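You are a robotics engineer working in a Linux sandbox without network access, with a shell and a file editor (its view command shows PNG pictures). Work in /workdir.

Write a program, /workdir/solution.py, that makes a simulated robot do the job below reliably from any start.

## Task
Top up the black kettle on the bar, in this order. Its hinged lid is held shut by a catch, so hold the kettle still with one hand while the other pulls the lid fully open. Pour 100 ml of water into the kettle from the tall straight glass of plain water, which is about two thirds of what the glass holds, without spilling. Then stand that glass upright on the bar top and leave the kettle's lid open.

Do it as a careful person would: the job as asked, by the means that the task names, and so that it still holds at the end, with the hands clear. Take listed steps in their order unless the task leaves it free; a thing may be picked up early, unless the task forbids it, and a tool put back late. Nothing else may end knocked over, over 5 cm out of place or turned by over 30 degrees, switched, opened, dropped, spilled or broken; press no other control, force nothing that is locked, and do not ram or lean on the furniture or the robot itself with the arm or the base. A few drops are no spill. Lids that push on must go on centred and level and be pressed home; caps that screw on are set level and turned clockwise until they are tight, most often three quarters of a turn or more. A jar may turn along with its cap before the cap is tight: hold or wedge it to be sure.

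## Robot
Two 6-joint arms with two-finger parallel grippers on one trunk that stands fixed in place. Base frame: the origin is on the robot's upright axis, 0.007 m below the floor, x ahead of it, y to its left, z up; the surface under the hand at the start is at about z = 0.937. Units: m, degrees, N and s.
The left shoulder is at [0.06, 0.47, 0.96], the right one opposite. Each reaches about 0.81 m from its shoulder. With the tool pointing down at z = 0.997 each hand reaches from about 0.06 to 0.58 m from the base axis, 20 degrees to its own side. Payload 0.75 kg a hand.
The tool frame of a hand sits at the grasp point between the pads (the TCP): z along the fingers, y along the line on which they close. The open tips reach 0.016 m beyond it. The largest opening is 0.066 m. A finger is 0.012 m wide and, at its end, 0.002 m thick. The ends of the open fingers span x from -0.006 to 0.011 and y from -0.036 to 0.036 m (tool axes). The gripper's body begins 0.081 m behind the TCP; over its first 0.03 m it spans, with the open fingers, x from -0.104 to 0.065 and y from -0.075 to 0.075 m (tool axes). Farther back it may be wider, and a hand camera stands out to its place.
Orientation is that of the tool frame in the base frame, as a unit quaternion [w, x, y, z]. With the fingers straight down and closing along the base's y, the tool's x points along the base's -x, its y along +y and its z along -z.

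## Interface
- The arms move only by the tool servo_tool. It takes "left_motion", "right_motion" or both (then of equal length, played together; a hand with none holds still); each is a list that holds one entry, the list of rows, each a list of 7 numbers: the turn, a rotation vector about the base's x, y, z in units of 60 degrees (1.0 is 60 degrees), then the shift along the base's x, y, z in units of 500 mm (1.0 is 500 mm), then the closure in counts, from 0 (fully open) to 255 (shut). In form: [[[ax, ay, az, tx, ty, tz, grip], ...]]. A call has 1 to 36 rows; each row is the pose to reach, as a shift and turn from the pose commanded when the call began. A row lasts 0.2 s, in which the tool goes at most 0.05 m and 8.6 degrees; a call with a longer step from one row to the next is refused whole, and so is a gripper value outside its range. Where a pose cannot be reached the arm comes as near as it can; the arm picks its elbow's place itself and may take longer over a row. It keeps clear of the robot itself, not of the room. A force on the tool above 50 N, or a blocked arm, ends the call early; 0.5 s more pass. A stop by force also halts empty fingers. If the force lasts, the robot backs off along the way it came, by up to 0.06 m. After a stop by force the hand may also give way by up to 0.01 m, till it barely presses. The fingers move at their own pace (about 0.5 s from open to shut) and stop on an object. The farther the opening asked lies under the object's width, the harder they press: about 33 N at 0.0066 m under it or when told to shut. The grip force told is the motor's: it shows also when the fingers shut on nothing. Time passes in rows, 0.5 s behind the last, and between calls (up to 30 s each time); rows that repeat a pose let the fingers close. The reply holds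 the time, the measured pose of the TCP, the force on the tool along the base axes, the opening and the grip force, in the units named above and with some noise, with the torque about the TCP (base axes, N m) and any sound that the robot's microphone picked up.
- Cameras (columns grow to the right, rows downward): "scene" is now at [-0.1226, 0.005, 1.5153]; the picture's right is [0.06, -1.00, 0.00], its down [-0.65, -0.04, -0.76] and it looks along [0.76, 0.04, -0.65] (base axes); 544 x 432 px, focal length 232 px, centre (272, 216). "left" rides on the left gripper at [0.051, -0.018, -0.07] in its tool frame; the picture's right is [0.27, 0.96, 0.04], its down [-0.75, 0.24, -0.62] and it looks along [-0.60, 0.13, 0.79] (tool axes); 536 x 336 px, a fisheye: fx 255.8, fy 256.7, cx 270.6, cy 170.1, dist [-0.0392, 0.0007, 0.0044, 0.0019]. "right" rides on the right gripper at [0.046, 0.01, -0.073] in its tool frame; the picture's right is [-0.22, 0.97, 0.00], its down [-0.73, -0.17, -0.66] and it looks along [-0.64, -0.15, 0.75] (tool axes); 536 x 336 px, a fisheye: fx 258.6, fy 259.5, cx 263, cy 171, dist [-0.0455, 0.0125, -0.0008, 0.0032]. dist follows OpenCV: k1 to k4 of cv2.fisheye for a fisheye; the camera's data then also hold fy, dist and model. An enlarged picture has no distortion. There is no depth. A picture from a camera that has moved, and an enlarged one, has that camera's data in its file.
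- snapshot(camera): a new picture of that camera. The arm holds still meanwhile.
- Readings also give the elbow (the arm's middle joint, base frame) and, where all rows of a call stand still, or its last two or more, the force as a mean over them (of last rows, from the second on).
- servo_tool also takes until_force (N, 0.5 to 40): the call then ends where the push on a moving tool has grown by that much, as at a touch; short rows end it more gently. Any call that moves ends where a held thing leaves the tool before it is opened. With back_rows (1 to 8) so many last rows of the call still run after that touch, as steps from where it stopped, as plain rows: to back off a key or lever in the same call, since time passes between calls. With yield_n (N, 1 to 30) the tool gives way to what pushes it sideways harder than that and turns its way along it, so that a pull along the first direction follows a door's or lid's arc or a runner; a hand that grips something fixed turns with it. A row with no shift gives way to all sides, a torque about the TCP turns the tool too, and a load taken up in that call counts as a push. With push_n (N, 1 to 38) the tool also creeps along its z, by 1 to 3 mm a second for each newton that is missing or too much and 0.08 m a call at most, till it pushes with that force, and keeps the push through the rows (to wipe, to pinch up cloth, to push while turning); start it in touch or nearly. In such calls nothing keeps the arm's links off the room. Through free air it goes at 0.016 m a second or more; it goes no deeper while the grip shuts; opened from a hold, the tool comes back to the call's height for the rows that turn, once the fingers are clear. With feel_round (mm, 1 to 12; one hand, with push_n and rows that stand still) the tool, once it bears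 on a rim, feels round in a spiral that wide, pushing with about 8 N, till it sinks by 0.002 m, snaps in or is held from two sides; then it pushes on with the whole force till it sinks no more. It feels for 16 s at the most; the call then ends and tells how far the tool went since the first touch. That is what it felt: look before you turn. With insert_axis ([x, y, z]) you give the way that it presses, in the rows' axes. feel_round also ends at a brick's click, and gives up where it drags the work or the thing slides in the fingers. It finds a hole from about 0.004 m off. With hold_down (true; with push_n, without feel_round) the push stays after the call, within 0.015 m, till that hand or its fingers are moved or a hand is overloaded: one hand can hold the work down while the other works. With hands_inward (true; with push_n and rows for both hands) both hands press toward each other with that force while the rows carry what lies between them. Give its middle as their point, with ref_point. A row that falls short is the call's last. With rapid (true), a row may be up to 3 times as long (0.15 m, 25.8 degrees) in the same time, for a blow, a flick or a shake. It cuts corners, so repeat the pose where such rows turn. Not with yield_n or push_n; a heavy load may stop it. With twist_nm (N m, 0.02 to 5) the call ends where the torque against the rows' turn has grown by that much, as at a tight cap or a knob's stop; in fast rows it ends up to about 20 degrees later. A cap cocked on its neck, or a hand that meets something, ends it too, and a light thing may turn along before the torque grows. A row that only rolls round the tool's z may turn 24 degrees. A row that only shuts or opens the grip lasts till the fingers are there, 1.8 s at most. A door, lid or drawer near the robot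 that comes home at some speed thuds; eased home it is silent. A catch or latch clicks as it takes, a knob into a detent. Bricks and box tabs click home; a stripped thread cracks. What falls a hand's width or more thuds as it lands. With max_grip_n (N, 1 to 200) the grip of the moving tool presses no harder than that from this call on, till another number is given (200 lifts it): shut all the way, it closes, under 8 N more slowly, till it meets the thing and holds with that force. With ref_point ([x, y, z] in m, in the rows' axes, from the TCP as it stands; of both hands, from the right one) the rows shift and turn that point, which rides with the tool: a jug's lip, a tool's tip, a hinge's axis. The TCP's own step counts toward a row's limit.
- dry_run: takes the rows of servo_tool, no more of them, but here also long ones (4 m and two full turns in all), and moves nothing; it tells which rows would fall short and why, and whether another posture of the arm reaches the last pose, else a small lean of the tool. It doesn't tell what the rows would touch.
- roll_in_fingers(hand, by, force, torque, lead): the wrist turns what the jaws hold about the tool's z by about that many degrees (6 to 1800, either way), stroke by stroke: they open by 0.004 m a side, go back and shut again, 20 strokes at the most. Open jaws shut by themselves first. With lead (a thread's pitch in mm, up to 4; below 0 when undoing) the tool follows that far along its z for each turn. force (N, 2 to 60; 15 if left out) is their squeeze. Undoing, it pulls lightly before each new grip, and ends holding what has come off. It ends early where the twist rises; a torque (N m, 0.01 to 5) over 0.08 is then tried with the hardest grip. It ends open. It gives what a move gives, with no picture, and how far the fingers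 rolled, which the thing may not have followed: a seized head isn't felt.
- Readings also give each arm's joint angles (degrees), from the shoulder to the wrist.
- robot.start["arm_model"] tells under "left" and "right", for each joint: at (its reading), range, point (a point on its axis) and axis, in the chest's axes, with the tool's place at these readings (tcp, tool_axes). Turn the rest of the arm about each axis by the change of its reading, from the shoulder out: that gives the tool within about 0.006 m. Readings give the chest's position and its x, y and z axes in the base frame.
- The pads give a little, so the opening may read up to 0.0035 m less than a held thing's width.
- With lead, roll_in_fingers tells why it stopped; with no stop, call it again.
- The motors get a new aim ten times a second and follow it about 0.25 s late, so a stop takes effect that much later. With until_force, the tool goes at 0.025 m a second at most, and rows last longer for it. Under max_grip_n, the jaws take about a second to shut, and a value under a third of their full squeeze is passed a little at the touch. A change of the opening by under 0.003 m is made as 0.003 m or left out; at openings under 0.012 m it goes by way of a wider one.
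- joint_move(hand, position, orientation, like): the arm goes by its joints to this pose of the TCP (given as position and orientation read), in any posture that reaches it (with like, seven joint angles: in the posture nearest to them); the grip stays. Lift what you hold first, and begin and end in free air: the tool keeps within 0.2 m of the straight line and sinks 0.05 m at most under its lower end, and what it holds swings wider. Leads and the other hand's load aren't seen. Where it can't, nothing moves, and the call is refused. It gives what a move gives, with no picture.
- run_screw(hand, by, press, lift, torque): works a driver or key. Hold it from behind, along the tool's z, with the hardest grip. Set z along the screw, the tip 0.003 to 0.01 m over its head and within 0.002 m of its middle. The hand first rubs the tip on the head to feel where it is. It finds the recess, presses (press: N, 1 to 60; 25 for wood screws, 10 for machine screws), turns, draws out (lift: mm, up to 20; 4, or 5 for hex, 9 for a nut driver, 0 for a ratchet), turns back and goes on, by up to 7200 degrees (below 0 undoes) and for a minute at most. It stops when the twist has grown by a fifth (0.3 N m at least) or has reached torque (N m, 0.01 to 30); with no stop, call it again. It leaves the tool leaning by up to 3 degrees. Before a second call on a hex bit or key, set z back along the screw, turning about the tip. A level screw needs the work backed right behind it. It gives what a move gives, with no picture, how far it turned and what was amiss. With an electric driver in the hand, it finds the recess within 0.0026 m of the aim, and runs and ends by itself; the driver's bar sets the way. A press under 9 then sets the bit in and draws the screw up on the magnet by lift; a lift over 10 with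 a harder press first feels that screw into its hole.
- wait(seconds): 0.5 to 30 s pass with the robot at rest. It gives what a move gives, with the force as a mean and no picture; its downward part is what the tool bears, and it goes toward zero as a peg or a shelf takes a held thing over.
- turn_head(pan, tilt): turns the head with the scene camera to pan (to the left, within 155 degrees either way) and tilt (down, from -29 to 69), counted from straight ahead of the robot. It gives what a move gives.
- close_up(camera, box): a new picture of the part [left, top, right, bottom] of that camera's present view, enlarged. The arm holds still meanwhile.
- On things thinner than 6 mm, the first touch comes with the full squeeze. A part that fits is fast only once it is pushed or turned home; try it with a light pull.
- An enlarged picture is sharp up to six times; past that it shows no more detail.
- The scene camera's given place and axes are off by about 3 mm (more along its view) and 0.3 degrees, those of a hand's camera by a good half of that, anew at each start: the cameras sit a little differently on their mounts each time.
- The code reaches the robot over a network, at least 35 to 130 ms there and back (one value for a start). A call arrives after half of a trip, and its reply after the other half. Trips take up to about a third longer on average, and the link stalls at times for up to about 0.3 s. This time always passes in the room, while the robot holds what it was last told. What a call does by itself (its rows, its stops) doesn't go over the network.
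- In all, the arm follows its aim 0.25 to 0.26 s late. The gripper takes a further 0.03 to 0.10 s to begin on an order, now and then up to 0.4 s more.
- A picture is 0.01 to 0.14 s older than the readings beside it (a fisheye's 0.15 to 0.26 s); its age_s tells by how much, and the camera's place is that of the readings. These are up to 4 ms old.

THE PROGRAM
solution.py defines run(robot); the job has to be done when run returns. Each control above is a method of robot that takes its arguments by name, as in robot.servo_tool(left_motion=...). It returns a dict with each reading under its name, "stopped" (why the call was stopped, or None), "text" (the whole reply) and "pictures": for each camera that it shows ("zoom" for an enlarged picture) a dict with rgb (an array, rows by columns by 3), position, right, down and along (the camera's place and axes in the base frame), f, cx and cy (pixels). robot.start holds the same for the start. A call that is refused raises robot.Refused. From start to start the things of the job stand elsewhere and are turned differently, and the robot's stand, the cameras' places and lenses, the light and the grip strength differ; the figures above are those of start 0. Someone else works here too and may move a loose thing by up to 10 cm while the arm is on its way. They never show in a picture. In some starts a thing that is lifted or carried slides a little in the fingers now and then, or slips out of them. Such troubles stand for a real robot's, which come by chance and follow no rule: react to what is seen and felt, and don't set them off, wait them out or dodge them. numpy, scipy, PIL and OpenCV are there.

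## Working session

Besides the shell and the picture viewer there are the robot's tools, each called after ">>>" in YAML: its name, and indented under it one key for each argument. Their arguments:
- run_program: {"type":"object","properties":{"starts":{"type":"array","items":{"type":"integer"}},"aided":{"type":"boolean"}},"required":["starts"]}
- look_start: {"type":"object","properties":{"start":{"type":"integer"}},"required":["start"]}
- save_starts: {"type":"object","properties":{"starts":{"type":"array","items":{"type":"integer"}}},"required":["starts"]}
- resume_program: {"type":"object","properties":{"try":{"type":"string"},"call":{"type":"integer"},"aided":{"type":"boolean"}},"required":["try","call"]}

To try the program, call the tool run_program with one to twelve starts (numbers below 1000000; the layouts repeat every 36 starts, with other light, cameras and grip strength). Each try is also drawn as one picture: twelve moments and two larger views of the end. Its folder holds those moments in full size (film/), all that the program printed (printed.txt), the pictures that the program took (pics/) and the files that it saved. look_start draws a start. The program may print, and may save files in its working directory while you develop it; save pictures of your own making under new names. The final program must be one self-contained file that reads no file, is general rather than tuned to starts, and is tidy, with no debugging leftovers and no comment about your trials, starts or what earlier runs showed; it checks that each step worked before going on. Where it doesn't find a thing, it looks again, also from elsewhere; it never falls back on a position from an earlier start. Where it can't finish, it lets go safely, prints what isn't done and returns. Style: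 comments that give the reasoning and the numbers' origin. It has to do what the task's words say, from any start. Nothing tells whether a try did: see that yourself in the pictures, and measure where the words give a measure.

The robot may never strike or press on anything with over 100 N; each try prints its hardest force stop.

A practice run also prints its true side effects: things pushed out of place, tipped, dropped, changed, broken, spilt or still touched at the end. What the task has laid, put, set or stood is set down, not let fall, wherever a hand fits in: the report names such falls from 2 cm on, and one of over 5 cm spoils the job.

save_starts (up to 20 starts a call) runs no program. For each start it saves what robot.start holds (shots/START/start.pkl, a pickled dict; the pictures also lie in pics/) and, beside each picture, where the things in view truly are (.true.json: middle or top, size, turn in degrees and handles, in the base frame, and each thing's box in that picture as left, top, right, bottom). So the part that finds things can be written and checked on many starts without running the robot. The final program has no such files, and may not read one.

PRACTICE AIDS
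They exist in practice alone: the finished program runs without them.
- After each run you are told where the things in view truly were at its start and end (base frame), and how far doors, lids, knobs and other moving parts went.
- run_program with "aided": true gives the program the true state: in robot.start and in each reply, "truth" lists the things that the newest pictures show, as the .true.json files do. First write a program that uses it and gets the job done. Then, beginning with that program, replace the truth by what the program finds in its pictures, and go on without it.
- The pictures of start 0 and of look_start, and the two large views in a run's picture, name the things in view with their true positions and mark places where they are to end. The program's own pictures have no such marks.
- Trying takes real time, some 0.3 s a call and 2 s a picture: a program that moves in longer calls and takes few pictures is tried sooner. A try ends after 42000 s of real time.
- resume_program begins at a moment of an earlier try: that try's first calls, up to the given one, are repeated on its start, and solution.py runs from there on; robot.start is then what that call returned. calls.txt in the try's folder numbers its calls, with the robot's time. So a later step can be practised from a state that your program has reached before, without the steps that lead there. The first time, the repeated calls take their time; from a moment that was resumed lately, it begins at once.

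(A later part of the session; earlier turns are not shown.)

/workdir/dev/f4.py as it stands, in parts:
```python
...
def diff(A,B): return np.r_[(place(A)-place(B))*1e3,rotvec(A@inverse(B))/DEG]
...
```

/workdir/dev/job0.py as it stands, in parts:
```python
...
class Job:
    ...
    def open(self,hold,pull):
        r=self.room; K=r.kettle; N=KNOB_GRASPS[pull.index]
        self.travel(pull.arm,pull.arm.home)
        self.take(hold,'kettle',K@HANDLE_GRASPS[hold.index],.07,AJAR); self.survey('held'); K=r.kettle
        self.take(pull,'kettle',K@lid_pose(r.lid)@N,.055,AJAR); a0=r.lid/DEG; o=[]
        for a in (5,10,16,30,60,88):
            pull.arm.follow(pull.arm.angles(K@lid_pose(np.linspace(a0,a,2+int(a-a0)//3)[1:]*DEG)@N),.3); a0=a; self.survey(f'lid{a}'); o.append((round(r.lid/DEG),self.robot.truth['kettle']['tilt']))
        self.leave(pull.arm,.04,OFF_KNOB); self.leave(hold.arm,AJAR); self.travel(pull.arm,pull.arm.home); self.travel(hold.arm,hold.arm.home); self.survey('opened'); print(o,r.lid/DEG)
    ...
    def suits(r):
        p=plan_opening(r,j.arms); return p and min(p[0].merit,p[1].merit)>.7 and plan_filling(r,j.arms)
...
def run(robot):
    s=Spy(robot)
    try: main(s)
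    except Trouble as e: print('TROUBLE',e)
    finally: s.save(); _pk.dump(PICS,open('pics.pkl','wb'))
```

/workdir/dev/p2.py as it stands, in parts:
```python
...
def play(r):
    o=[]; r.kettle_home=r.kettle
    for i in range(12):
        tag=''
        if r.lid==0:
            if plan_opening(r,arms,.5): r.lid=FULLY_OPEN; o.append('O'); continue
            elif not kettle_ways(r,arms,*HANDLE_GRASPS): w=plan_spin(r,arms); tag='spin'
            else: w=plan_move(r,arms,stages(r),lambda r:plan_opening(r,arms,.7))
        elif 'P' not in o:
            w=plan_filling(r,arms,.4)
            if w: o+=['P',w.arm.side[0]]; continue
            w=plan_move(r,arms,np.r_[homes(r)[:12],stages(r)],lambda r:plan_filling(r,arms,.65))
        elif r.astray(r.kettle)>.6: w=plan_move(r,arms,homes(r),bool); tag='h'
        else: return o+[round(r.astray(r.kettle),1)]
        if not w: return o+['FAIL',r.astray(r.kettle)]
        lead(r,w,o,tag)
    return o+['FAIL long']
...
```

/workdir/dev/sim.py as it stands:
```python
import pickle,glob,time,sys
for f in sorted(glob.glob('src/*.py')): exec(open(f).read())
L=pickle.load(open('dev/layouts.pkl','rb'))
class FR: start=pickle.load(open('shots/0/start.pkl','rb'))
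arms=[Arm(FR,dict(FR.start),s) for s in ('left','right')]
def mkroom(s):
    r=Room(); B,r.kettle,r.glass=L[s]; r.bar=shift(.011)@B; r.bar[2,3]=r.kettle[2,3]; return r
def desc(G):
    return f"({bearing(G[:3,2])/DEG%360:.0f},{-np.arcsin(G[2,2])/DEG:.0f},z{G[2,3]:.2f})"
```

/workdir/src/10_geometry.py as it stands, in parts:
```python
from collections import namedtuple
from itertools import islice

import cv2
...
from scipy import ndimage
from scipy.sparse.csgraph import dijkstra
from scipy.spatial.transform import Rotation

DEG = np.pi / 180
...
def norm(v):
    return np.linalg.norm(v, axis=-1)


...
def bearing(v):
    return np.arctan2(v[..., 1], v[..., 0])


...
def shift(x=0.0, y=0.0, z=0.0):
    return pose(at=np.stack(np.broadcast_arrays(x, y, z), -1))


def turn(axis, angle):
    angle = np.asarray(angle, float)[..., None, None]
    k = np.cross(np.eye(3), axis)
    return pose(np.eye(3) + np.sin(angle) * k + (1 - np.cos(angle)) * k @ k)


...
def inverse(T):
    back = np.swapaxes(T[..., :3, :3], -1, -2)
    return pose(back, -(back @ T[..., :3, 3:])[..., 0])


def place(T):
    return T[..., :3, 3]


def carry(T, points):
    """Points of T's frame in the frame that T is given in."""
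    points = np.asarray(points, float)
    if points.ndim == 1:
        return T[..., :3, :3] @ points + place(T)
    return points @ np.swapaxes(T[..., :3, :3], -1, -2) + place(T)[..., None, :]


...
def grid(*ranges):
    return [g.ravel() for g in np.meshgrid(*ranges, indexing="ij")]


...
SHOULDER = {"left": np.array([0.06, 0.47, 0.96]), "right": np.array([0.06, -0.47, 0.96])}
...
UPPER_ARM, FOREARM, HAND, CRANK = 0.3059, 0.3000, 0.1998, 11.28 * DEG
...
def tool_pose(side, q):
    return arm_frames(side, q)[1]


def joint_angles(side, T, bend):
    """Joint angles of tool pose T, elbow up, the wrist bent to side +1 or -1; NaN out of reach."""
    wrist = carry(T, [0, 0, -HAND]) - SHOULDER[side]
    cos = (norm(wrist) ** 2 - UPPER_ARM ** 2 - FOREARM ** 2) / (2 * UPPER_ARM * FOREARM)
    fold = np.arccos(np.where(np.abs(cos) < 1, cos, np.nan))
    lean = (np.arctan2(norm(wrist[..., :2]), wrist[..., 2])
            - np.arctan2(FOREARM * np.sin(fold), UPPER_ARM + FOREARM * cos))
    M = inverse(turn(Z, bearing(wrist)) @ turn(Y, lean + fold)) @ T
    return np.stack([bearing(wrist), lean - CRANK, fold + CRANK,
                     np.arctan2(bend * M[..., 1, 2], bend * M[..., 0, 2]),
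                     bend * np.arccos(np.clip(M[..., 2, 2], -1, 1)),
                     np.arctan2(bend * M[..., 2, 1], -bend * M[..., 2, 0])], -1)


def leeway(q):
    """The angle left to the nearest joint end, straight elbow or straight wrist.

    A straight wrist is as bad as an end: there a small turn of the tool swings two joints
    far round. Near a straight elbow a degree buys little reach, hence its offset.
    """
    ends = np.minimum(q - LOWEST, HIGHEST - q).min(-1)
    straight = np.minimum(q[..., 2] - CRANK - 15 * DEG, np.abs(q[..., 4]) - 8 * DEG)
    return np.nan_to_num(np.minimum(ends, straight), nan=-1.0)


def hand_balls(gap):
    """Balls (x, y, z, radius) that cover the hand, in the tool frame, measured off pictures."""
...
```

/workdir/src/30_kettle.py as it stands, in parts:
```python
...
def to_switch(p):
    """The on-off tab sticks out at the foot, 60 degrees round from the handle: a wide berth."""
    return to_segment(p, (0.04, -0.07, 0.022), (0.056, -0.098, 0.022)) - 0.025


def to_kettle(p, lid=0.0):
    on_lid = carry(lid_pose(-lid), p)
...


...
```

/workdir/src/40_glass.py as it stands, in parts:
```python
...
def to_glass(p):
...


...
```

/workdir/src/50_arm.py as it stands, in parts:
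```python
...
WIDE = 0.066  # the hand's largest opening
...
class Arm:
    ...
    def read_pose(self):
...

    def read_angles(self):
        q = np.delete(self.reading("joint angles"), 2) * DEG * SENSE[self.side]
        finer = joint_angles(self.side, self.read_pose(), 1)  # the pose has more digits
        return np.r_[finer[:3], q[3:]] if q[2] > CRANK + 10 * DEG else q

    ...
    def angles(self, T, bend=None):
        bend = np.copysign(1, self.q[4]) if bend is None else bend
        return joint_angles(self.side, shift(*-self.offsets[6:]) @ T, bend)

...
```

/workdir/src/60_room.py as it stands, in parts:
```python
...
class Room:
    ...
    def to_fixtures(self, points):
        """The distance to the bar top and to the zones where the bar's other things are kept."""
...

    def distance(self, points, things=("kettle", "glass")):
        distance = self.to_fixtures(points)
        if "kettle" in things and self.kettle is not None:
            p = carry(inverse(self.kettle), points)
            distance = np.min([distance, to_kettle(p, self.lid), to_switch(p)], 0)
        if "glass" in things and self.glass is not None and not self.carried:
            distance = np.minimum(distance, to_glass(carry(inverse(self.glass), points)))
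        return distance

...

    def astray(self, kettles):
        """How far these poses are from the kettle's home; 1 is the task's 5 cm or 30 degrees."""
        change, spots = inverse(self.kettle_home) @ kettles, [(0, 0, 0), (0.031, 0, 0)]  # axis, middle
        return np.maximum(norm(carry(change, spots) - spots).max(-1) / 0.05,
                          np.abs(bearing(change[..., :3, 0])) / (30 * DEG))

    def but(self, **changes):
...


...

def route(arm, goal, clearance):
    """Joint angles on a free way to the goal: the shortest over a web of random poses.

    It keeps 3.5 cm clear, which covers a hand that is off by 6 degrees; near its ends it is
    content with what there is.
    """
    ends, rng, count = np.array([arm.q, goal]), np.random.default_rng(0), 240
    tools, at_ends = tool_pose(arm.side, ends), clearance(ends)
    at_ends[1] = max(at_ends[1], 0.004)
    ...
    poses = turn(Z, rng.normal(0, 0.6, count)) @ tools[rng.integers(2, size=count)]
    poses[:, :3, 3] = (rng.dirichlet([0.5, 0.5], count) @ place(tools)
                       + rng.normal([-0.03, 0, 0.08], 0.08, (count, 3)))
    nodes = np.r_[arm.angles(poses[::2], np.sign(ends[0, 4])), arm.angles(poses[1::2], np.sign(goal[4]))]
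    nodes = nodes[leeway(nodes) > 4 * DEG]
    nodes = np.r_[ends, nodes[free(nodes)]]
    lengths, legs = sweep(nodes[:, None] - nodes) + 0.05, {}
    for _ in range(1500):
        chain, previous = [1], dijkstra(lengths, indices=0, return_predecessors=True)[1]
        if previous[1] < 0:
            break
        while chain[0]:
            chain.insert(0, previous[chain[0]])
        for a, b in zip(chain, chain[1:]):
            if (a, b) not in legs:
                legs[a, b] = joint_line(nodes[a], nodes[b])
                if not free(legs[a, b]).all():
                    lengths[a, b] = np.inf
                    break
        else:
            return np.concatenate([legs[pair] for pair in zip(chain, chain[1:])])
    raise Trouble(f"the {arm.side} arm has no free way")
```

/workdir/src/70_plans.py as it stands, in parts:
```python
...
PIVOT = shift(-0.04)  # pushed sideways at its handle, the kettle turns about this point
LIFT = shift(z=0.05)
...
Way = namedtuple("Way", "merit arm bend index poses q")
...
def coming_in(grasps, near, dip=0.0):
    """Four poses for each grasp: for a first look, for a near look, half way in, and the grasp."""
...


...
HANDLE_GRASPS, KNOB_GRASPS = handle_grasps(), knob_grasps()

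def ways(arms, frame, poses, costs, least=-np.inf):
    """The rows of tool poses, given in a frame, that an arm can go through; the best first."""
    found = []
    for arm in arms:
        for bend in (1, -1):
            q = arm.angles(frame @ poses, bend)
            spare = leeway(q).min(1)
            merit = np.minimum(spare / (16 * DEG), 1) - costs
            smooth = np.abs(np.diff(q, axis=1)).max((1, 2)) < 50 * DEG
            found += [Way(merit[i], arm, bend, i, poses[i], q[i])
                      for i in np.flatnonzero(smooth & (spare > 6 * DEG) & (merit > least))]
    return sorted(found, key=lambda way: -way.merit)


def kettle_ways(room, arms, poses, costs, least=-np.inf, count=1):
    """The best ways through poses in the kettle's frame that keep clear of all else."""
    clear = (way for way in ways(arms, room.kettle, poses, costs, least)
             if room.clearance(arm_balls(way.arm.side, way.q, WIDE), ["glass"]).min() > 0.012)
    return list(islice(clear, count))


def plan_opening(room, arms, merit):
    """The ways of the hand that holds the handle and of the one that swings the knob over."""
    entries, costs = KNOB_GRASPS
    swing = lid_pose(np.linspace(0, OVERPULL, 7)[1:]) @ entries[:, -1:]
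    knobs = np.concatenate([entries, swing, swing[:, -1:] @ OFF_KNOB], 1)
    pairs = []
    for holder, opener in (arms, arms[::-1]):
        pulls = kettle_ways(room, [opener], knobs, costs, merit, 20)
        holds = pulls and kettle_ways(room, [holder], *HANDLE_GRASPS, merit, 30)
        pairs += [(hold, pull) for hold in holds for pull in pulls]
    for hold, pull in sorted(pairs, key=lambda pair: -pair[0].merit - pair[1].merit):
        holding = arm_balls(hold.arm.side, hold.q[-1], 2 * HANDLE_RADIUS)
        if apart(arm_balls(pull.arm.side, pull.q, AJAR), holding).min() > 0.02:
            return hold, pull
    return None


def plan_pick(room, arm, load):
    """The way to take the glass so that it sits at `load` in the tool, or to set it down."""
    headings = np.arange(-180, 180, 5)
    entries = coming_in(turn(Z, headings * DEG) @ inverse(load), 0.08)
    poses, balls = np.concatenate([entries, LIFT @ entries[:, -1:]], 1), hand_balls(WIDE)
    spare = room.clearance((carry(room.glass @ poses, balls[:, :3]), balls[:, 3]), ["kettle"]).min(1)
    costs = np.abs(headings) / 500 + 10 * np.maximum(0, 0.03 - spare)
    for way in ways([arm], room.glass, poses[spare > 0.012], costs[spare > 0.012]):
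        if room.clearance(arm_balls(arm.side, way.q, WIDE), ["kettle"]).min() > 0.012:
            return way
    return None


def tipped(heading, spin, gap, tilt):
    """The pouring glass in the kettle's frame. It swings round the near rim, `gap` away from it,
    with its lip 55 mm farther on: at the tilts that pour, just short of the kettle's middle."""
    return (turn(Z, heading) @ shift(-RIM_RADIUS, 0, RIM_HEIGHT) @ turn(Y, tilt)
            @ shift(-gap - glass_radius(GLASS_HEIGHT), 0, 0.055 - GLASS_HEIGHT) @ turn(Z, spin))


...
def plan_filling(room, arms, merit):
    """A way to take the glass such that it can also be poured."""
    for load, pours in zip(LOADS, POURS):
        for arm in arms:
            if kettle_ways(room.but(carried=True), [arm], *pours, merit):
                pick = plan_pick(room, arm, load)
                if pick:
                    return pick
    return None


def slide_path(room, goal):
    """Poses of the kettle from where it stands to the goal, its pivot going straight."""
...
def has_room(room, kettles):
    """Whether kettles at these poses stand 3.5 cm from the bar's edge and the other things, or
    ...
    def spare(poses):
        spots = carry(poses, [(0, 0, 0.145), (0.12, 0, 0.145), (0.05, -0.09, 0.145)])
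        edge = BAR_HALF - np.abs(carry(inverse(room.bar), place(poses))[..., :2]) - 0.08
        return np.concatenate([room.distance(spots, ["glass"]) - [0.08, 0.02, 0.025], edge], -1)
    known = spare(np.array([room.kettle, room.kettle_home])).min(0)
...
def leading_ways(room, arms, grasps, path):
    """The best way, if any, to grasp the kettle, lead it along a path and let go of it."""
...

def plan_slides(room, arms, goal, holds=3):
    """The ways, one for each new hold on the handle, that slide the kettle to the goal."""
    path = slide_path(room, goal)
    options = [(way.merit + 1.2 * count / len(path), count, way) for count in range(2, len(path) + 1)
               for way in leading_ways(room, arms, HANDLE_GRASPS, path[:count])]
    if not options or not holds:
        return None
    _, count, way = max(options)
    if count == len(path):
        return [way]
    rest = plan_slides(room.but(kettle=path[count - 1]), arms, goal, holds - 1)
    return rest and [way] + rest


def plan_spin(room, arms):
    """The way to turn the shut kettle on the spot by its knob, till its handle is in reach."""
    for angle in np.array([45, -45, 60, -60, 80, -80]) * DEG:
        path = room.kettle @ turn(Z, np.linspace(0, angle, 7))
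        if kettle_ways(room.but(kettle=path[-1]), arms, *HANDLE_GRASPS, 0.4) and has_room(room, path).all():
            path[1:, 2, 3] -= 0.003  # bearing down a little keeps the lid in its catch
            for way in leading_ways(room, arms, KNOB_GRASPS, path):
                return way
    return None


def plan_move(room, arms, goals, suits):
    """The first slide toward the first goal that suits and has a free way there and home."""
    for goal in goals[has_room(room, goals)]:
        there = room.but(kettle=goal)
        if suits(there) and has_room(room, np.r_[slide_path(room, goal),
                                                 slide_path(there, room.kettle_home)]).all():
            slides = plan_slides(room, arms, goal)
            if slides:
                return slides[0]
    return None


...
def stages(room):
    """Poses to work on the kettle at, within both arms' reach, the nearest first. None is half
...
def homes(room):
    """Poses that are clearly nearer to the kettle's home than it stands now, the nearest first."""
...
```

```bash
cd /workdir && python - <<'E'
p='/workdir/src/70_plans.py'; s=open(p).read()
a=s.index('def plan_slides'); b=s.index('def plan_spin'); c=s.index('def plan_move')
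s=s[:a]+s[b:c]+'''def kettle_web(room, arms):
    """Poses that the kettle may take, its present one and its home first, and the cost of
    sliding it between neighbours: the way, again what of it goes sideways, and 0.1 m a radian,
    all the dearer the poorer the best hold on the handle is there."""
    steps = np.arange(-20, 21) * 0.03
    ahead, aside, angle = grid(steps, steps, np.arange(-180, 180, 15) * DEG)
    lattice = room.kettle_home @ PIVOT @ shift(ahead, aside) @ turn(Z, angle) @ inverse(PIVOT)
    nodes = np.r_[[room.kettle, room.kettle_home], lattice]
    reach = np.max([norm((place(nodes) - at)[:, :2]) for at in SHOULDER.values()], 0)
    nodes = nodes[has_room(room, nodes) & (reach < max(0.73, *reach[:2]) + 0.03)]
    holds = (kettle_ways(room.but(kettle=node), arms, *HANDLE_GRASPS) for node in nodes)
    toll = np.array([2 - hold[0].merit if hold else np.inf for hold in holds])

    pivots = nodes @ PIVOT
    a, b = KDTree(np.c_[place(pivots), 0.115 * nodes[:, :2, 0]]).query_pairs(0.055, output_type="ndarray").T
    change = inverse(pivots[a]) @ pivots[b]
    angle = bearing(change[:, :3, 0])
    skid = place(turn(Z, -angle / 2) @ change)[:, 1]
    costs = (0.001 + norm(place(change)) + np.abs(skid) + 0.1 * np.abs(angle)) * np.maximum(toll[a], toll[b])
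    return nodes, csr_matrix((costs, (a, b)), (len(nodes),) * 2)


def plan_move(room, arms, suits):
    """The first slide toward the pose for the kettle that suits and is cheapest to get to and
    home from. Where the handle is out of reach at home, a pose close to it has to do."""
    nodes, web = kettle_web(room, arms)
    near = np.flatnonzero(room.astray(nodes) < 0.85)
    back = (dijkstra(web, False, near) + 0.5 * room.astray(nodes[near])[:, None]).min(0)
    there, previous = dijkstra(web, False, 0, True)
    costs = 0.8 * there + back
    for goal in np.argsort(costs)[:np.isfinite(costs).sum()]:
        if goal and suits(room.but(kettle=nodes[goal])):
            options = []  # how far one hold gets, weighed against how good a hold it is
            for stop in chain_to(goal, previous)[1:]:
                path, gain = slide_path(room, nodes[stop]), there[stop] / there[goal] + 0.5 * (stop == goal)
                if has_room(room, path).all():
                    options += [(gain / (3 - 2 * way.merit), stop, way)
                                for way in leading_ways(room, arms, HANDLE_GRASPS, path)]
            if options:
                return max(options)[2]
    return None


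'''
open(p,'w').write(s)
p='/workdir/src/60_room.py'; s=open(p).read()
s=s.replace('''def route(''','''def chain_to(node, previous):
    """The nodes on the way to this one, from dijkstra's table of predecessors."""
    return chain_to(previous[node], previous) + [node] if node >= 0 else []


def route(''')
s=s.replace('''        chain, previous = [1], dijkstra(lengths, indices=0, return_predecessors=True)[1]
        if previous[1] < 0:
            break
        while chain[0]:
            chain.insert(0, previous[chain[0]])
''','''        chain = chain_to(1, dijkstra(lengths, indices=0, return_predecessors=True)[1])
        if len(chain) < 2:
            break
''')
open(p,'w').write(s)
p='/workdir/src/10_geometry.py'; s=open(p).read()
s=s.replace("from scipy.sparse.csgraph import dijkstra\n","from scipy.sparse import csr_matrix\nfrom scipy.sparse.csgraph import dijkstra\nfrom scipy.spatial import KDTree\n")
open(p,'w').write(s)
p='/workdir/dev/p2.py'; s=open(p).read()
s=s.replace("stages(r),lambda","lambda").replace("np.r_[homes(r)[:12],stages(r)],","").replace("homes(r),bool","lambda t:t.astray(t.kettle)<min(.85,r.astray(r.kettle)-.15)")
open(p,'w').write(s)
E
timeout 570 python dev/p2.py
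```

```text
1 l(-1,2,30)0.1 O r(3,6,105)0.8 r(-5,-1,45)1.0 P l hr(3,-4,-75)1.0 hr(-6,4,-60)0.9 hl(-1,-3,-45)0.0 0.0 37s
2 r(0,-0,-120)-0.2 r(-1,-3,-45)1.0 O r(-2,-9,105)0.9 P l hr(12,-5,30)0.9 hr(-1,2,30)0.3 0.0 29s
5 spinr(-0,0,-45)0.9 r(-6,-5,-105)0.7 r(-1,-3,-45)1.0 O r(-1,3,45)1.0 r(-4,4,90)0.9 P r hr(-1,3,45)0.0 0.5 68s
6 r(1,2,-105)0.7 r(-1,-2,-30)1.0 O r(0,-0,90)0.9 P l hr(3,-1,45)0.7 0.0 14s
9 r(-2,-3,-60)1.0 O r(3,-18,105)1.0 P l hr(22,-1,-45)1.0 0.0 47s
12 r(-2,-3,-60)1.0 O r(0,5,90)1.0 r(-1,2,30)0.8 P r hr(-1,1,-60)0.7 0.0 14s
14 O r(2,12,135)0.2 P l hr(-6,7,-90)0.5 hl(-3,-1,-45)0.9 0.0 30s
15 O r(-3,4,75)0.9 r(-5,-5,45)1.0 P l hr(4,-2,-90)1.0 hl(-1,-2,-30)1.0 0.0 45s
17 r(-5,-4,-105)-0.1 O P l hr(-3,4,75)0.9 hr(-1,2,30)0.6 0.0 54s
18 r(-4,-4,-90)0.7 O r(-3,-8,75)1.0 P l hr(11,4,15)1.0 0.0 31s
```

```bash
cd /workdir && python - <<'E'
p='/workdir/src/70_plans.py'; s=open(p).read()
a=s.index('def ways('); b=s.index('def kettle_ways')
s=s[:a]+'''def ways(arms, frame, poses, costs, least=-np.inf):
    """The rows of tool poses, given in a frame, that an arm can go through; the best first."""
    postures, tools = [(arm, bend) for arm in arms for bend in (1, -1)], frame @ poses
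    q = np.array([arm.angles(tools, bend) for arm, bend in postures])
    spare = leeway(q).min(-1)
    merit = np.minimum(spare / (16 * DEG), 1) - costs
    good = (spare > 6 * DEG) & (merit > least) & np.all(np.abs(np.diff(q, axis=2)) < 50 * DEG, (2, 3))
    for k, i in np.argwhere(good)[np.argsort(-merit[good])]:
        yield Way(merit[k, i], *postures[k], i, poses[i], q[k, i])


'''+s[b:]
s=s.replace("gain / (3 - 2 * way.merit)","gain * np.exp(1.5 * way.merit)")
open(p,'w').write(s)
p='/workdir/src/10_geometry.py'; s=open(p).read()
a=s.index('def joint_angles('); b=s.index('def leeway')
s=s[:a]+'''def joint_angles(shoulder, T, bend):
    """Joint angles of tool pose T, elbow up, the wrist bent to side +1 or -1; NaN out of reach."""
    x, y, z = np.moveaxis(place(T) - HAND * T[..., :3, 2] - shoulder, -1, 0)
    cos = (x * x + y * y + z * z - UPPER_ARM ** 2 - FOREARM ** 2) / (2 * UPPER_ARM * FOREARM)
    waist, fold = np.arctan2(y, x), np.arccos(np.where(np.abs(cos) < 1, cos, np.nan))
    lean = np.arctan2(np.hypot(x, y), z) - np.arctan2(FOREARM * np.sin(fold), UPPER_ARM + FOREARM * cos)
    # The tool's axes in the forearm's frame give the wrist's three angles.
    x, y, z = np.moveaxis(T[..., :3, :3], (-2, -1), (0, 1))
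    x, y = np.cos(waist) * x + np.sin(waist) * y, np.cos(waist) * y - np.sin(waist) * x
    cos, sin = np.cos(lean + fold), np.sin(lean + fold)
    x, z = cos * x - sin * z, cos * z + sin * x
    return np.stack([waist, lean - CRANK, fold + CRANK, np.arctan2(bend * y[2], bend * x[2]),
                     bend * np.arccos(np.clip(z[2], -1, 1)), np.arctan2(bend * z[1], -bend * z[0])], -1)


'''+s[b:]
open(p,'w').write(s)
p='/workdir/src/50_arm.py'; s=open(p).read()
s=s.replace("joint_angles(self.side, self.read_pose(), 1)","joint_angles(SHOULDER[self.side], self.read_pose(), 1)").replace("joint_angles(self.side, shift(*-self.offsets[6:]) @ T, bend)","joint_angles(SHOULDER[self.side] + self.offsets[6:], T, bend)")
open(p,'w').write(s)
E
cat > dev/p5.py <<'E'
__name__='x'; exec(open('dev/p2.py').read())
q=np.random.uniform(-1,1,(5,6)); q[:,2]+=1.4; print(np.abs(np.array([arms[0].angles(tool_pose('left',a),np.sign(a[4])) for a in q])-q).max(1))
import cProfile,pstats
r=mkroom(17); r.kettle_home=r.kettle
cProfile.run("n=kettle_web(r,arms)[0]; print(len(n)); plan_move(r,arms,lambda r:plan_opening(r,arms,.7))",'/tmp/p')
pstats.Stats('/tmp/p').sort_stats('cumtime').print_stats(14)
E
python dev/p5.py | cut -c1-120 | grep -v '^$'
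```

```text
[3.58046925e-15 1.66533454e-15 7.21644966e-15 8.18355800e-16
 7.77156117e-16]
1005
Mon Jan  4 09:06:31 2027    /tmp/p
         59521050 function calls (59520994 primitive calls) in 47.532 seconds
   Ordered by: cumulative time
   List reduced from 271 to 14 due to restriction <14>
   ncalls  tottime  percall  cumtime  percall filename:lineno(function)
        1    0.000    0.000   47.557   47.557 {built-in method builtins.exec}
        1    0.000    0.000   47.556   47.556 <string>:1(<module>)
     2325    0.011    0.000   47.346    0.020 <string>:70(kettle_ways)
     5230    0.142    0.000   47.338    0.009 <string>:72(<genexpr>)
        2    0.021    0.010   45.767   22.883 <string>:180(kettle_web)
     2012    0.021    0.000   45.654    0.023 <string>:190(<genexpr>)
    63126    0.733    0.000   31.632    0.001 <string>:169(arm_balls)
    63126    1.164    0.000   26.720    0.000 <string>:116(arm_frames)
        1    0.009    0.009   24.980   24.980 <string>:202(plan_move)
   378877    3.732    0.000   20.991    0.000 <string>:50(turn)
    63124    0.135    0.000    9.490    0.000 <string>:33(clearance)
    63142    0.176    0.000    9.261    0.000 <string>:24(distance)
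```

```bash
cd /workdir && python - <<'E'
p='/workdir/src/70_plans.py'; s=open(p).read()
a=s.index('def ways('); b=s.index('def plan_opening')
s=s[:a]+'''def ways(room, thing, arms, poses, costs, least=-np.inf, count=1):
    """The best rows of tool poses, given in a thing's frame, that an arm can go through without
    a jump and 12 mm clear of all else."""
    postures, tools = [(arm, bend) for arm in arms for bend in (1, -1)], getattr(room, thing) @ poses
    q = np.array([arm.angles(tools, bend) for arm, bend in postures])
    spare = leeway(q).min(-1)
    merit = np.minimum(spare / (16 * DEG), 1) - costs
    good = (spare > 6 * DEG) & (merit > least) & np.all(np.abs(np.diff(q, axis=2)) < 50 * DEG, (2, 3))
    ranking, hand, found = np.argwhere(good)[np.argsort(-merit[good])], hand_balls(WIDE), []
    for batch in np.split(ranking, [4, 16, 64]):
        if len(batch) and len(found) < count:
            balls = carry(tools[batch[:, 1]], hand[:, :3]), hand[:, 3]
            found += [Way(merit[k, i], *postures[k], i, poses[i], q[k, i])
                      for k, i in batch[room.clearance(balls, thing).min(1) > 0.012]]
    return found[:count]


'''+s[b:]
import re
s=re.sub(r'kettle_ways\((room|room\.but\([^()]*\)), ',r'ways(\1, "kettle", ',s)
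a=s.index('def plan_pick('); b=s.index('def tipped')
s=s[:a]+'''def glass_ways(room, arm, load):
    """The best way, if any, to take the glass so that it sits at `load` in the tool, or to set
    it down from there. Room beside the kettle is worth a turn away from the glass's x."""
    headings = np.arange(-180, 180, 5)
    entries = coming_in(turn(Z, headings * DEG) @ inverse(load), 0.08)
    poses, hand = np.concatenate([entries, LIFT @ entries[:, -1:]], 1), hand_balls(WIDE)
    centres = carry(inverse(room.kettle) @ room.glass @ poses, hand[:, :3])
    spare = (to_kettle(centres, room.lid) - hand[:, 3]).min((1, 2))
    return ways(room, "glass", [arm], poses, np.abs(headings) / 500 + 10 * np.maximum(0, 0.04 - spare))


'''+s[b:]
s=s.replace('''                pick = plan_pick(room, arm, load)
                if pick:
                    return pick''','''                for way in glass_ways(room, arm, load):
                    return way''')
s=s.replace('room.distance(spots, ["glass"])','room.distance(spots, "kettle")')
s=s.replace('''    holds = (ways(room.but(kettle=node), "kettle", arms, *HANDLE_GRASPS) for node in nodes)''','''    sample = [part[::3] for part in HANDLE_GRASPS]
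    holds = (ways(room.but(kettle=node), "kettle", arms, *sample) for node in nodes)''')
open(p,'w').write(s)
p='/workdir/src/60_room.py'; s=open(p).read()
a=s.index('    def distance('); b=s.index('    def astray')
s=s[:a]+'''    def distance(self, points, without=None):
        """The distance to the nearest obstacle, leaving out the thing that is named."""
        distance = self.to_fixtures(points)
        if without != "kettle" and self.kettle is not None:
            p = carry(inverse(self.kettle), points)
            distance = np.min([distance, to_kettle(p, self.lid), to_switch(p)], 0)
        if without != "glass" and self.glass is not None and not self.carried:
            distance = np.minimum(distance, to_glass(carry(inverse(self.glass), points)))
        return distance

    def clearance(self, balls, without=None):
        return (self.distance(balls[0], without) - balls[1]).min(-1)

'''+s[b:]
open(p,'w').write(s)
p='/workdir/src/10_geometry.py'; s=open(p).read()
s=s.replace("from itertools import islice\n","")
open(p,'w').write(s)
E
timeout 570 python dev/p2.py
```

```text
Traceback (most recent call last):
  File "/workdir/dev/p2.py", line 24, in <module>
    r=mkroom(s); t=time.time(); o=play(r); (len(o)>6 or 'FAIL' in o) and print(s,*o,f'{time.time()-t:.0f}s',flush=True)
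                                  ~~~~^^^
  File "/workdir/dev/p2.py", line 11, in play
    elif not kettle_ways(r,arms,*HANDLE_GRASPS): w=plan_spin(r,arms); tag='spin'
             ^^^^^^^^^^^
NameError: name 'kettle_ways' is not defined. Did you mean: 'kettle_parts'?
```

```bash
cd /workdir && sed -i "s/kettle_ways(r,arms/ways(r,'kettle',arms/" dev/p2.py; timeout 570 python dev/p2.py
```

```text
1 l(-1,2,30)0.1 O r(3,6,105)0.8 r(-5,-1,45)1.0 P l hr(3,-4,-75)1.0 hr(-6,4,-60)0.9 hl(-1,-2,-30)0.8 0.5 12s
2 r(-2,-1,-105)0.2 r(-3,-1,-60)1.0 O r(-2,-9,105)0.9 P l hr(12,-5,30)0.9 hr(-1,2,30)0.3 0.0 9s
5 spinr(-0,0,-45)0.9 r(-5,-5,-90)0.8 r(-2,-3,-60)0.7 O r(1,4,60)0.6 r(-5,4,105)0.8 P r hr(-0,1,15)0.3 FAIL 0.7401755641833013 12s
6 r(1,2,-105)0.7 r(-1,-2,-30)1.0 O r(0,-0,90)0.9 P l hr(3,-1,45)0.7 0.0 4s
9 r(-2,-3,-60)1.0 O r(3,-18,105)1.0 P l hr(22,-1,-45)1.0 0.0 16s
12 r(-2,-3,-60)1.0 O r(0,5,90)1.0 r(-1,2,30)0.8 P r hr(-1,1,-60)0.7 0.0 4s
14 O r(4,10,105)0.8 r(2,1,30)1.0 P l hr(-6,7,-90)0.5 hl(-3,-1,-45)0.9 0.0 14s
15 O r(-3,4,75)0.9 r(-5,-5,45)1.0 P l hr(4,-2,-90)1.0 hl(-1,-2,-30)1.0 0.0 16s
16 r(2,-1,-90)0.7 r(-0,-1,-15)1.0 O P l hr(-0,2,90)0.8 hr(-3,0,15)0.8 0.0 5s
17 r(-3,-4,-75)0.6 r(-1,-2,-30)1.0 O P l hr(-3,4,75)0.9 hr(-1,2,30)0.6 0.0 7s
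18 r(-4,-4,-90)0.7 O r(-3,-8,75)1.0 P l hr(11,4,15)1.0 0.0 7s
20 l(-3,1,75)0.6 O l(1,-3,-60)0.9 l(-1,-3,-45)0.1 P l hl(-1,2,30)-0.4 0.0 9s
25 r(-0,-1,-15)1.0 O r(3,-4,60)1.0 P l hr(3,6,-45)1.0 0.0 3s
29 O r(-3,4,75)0.8 r(-5,-5,45)1.0 P l hr(6,-1,-60)0.9 hr(-2,-3,-60)1.0 0.0 17s
30 l(-4,4,90)0.1 O l(-1,-3,-45)0.8 l(-2,-3,-60)-0.3 P l 0.5 6s
32 r(-4,2,-90)0.6 r(-0,-1,-15)1.0 O P l hr(3,5,75)0.9 hr(-1,2,30)0.6 0.0 8s
34 l(-1,-0,45)1.0 O l(0,-1,-60)0.9 l(-1,-2,-30)0.4 P l hl(-1,3,45)0.4 0.0 13s
```

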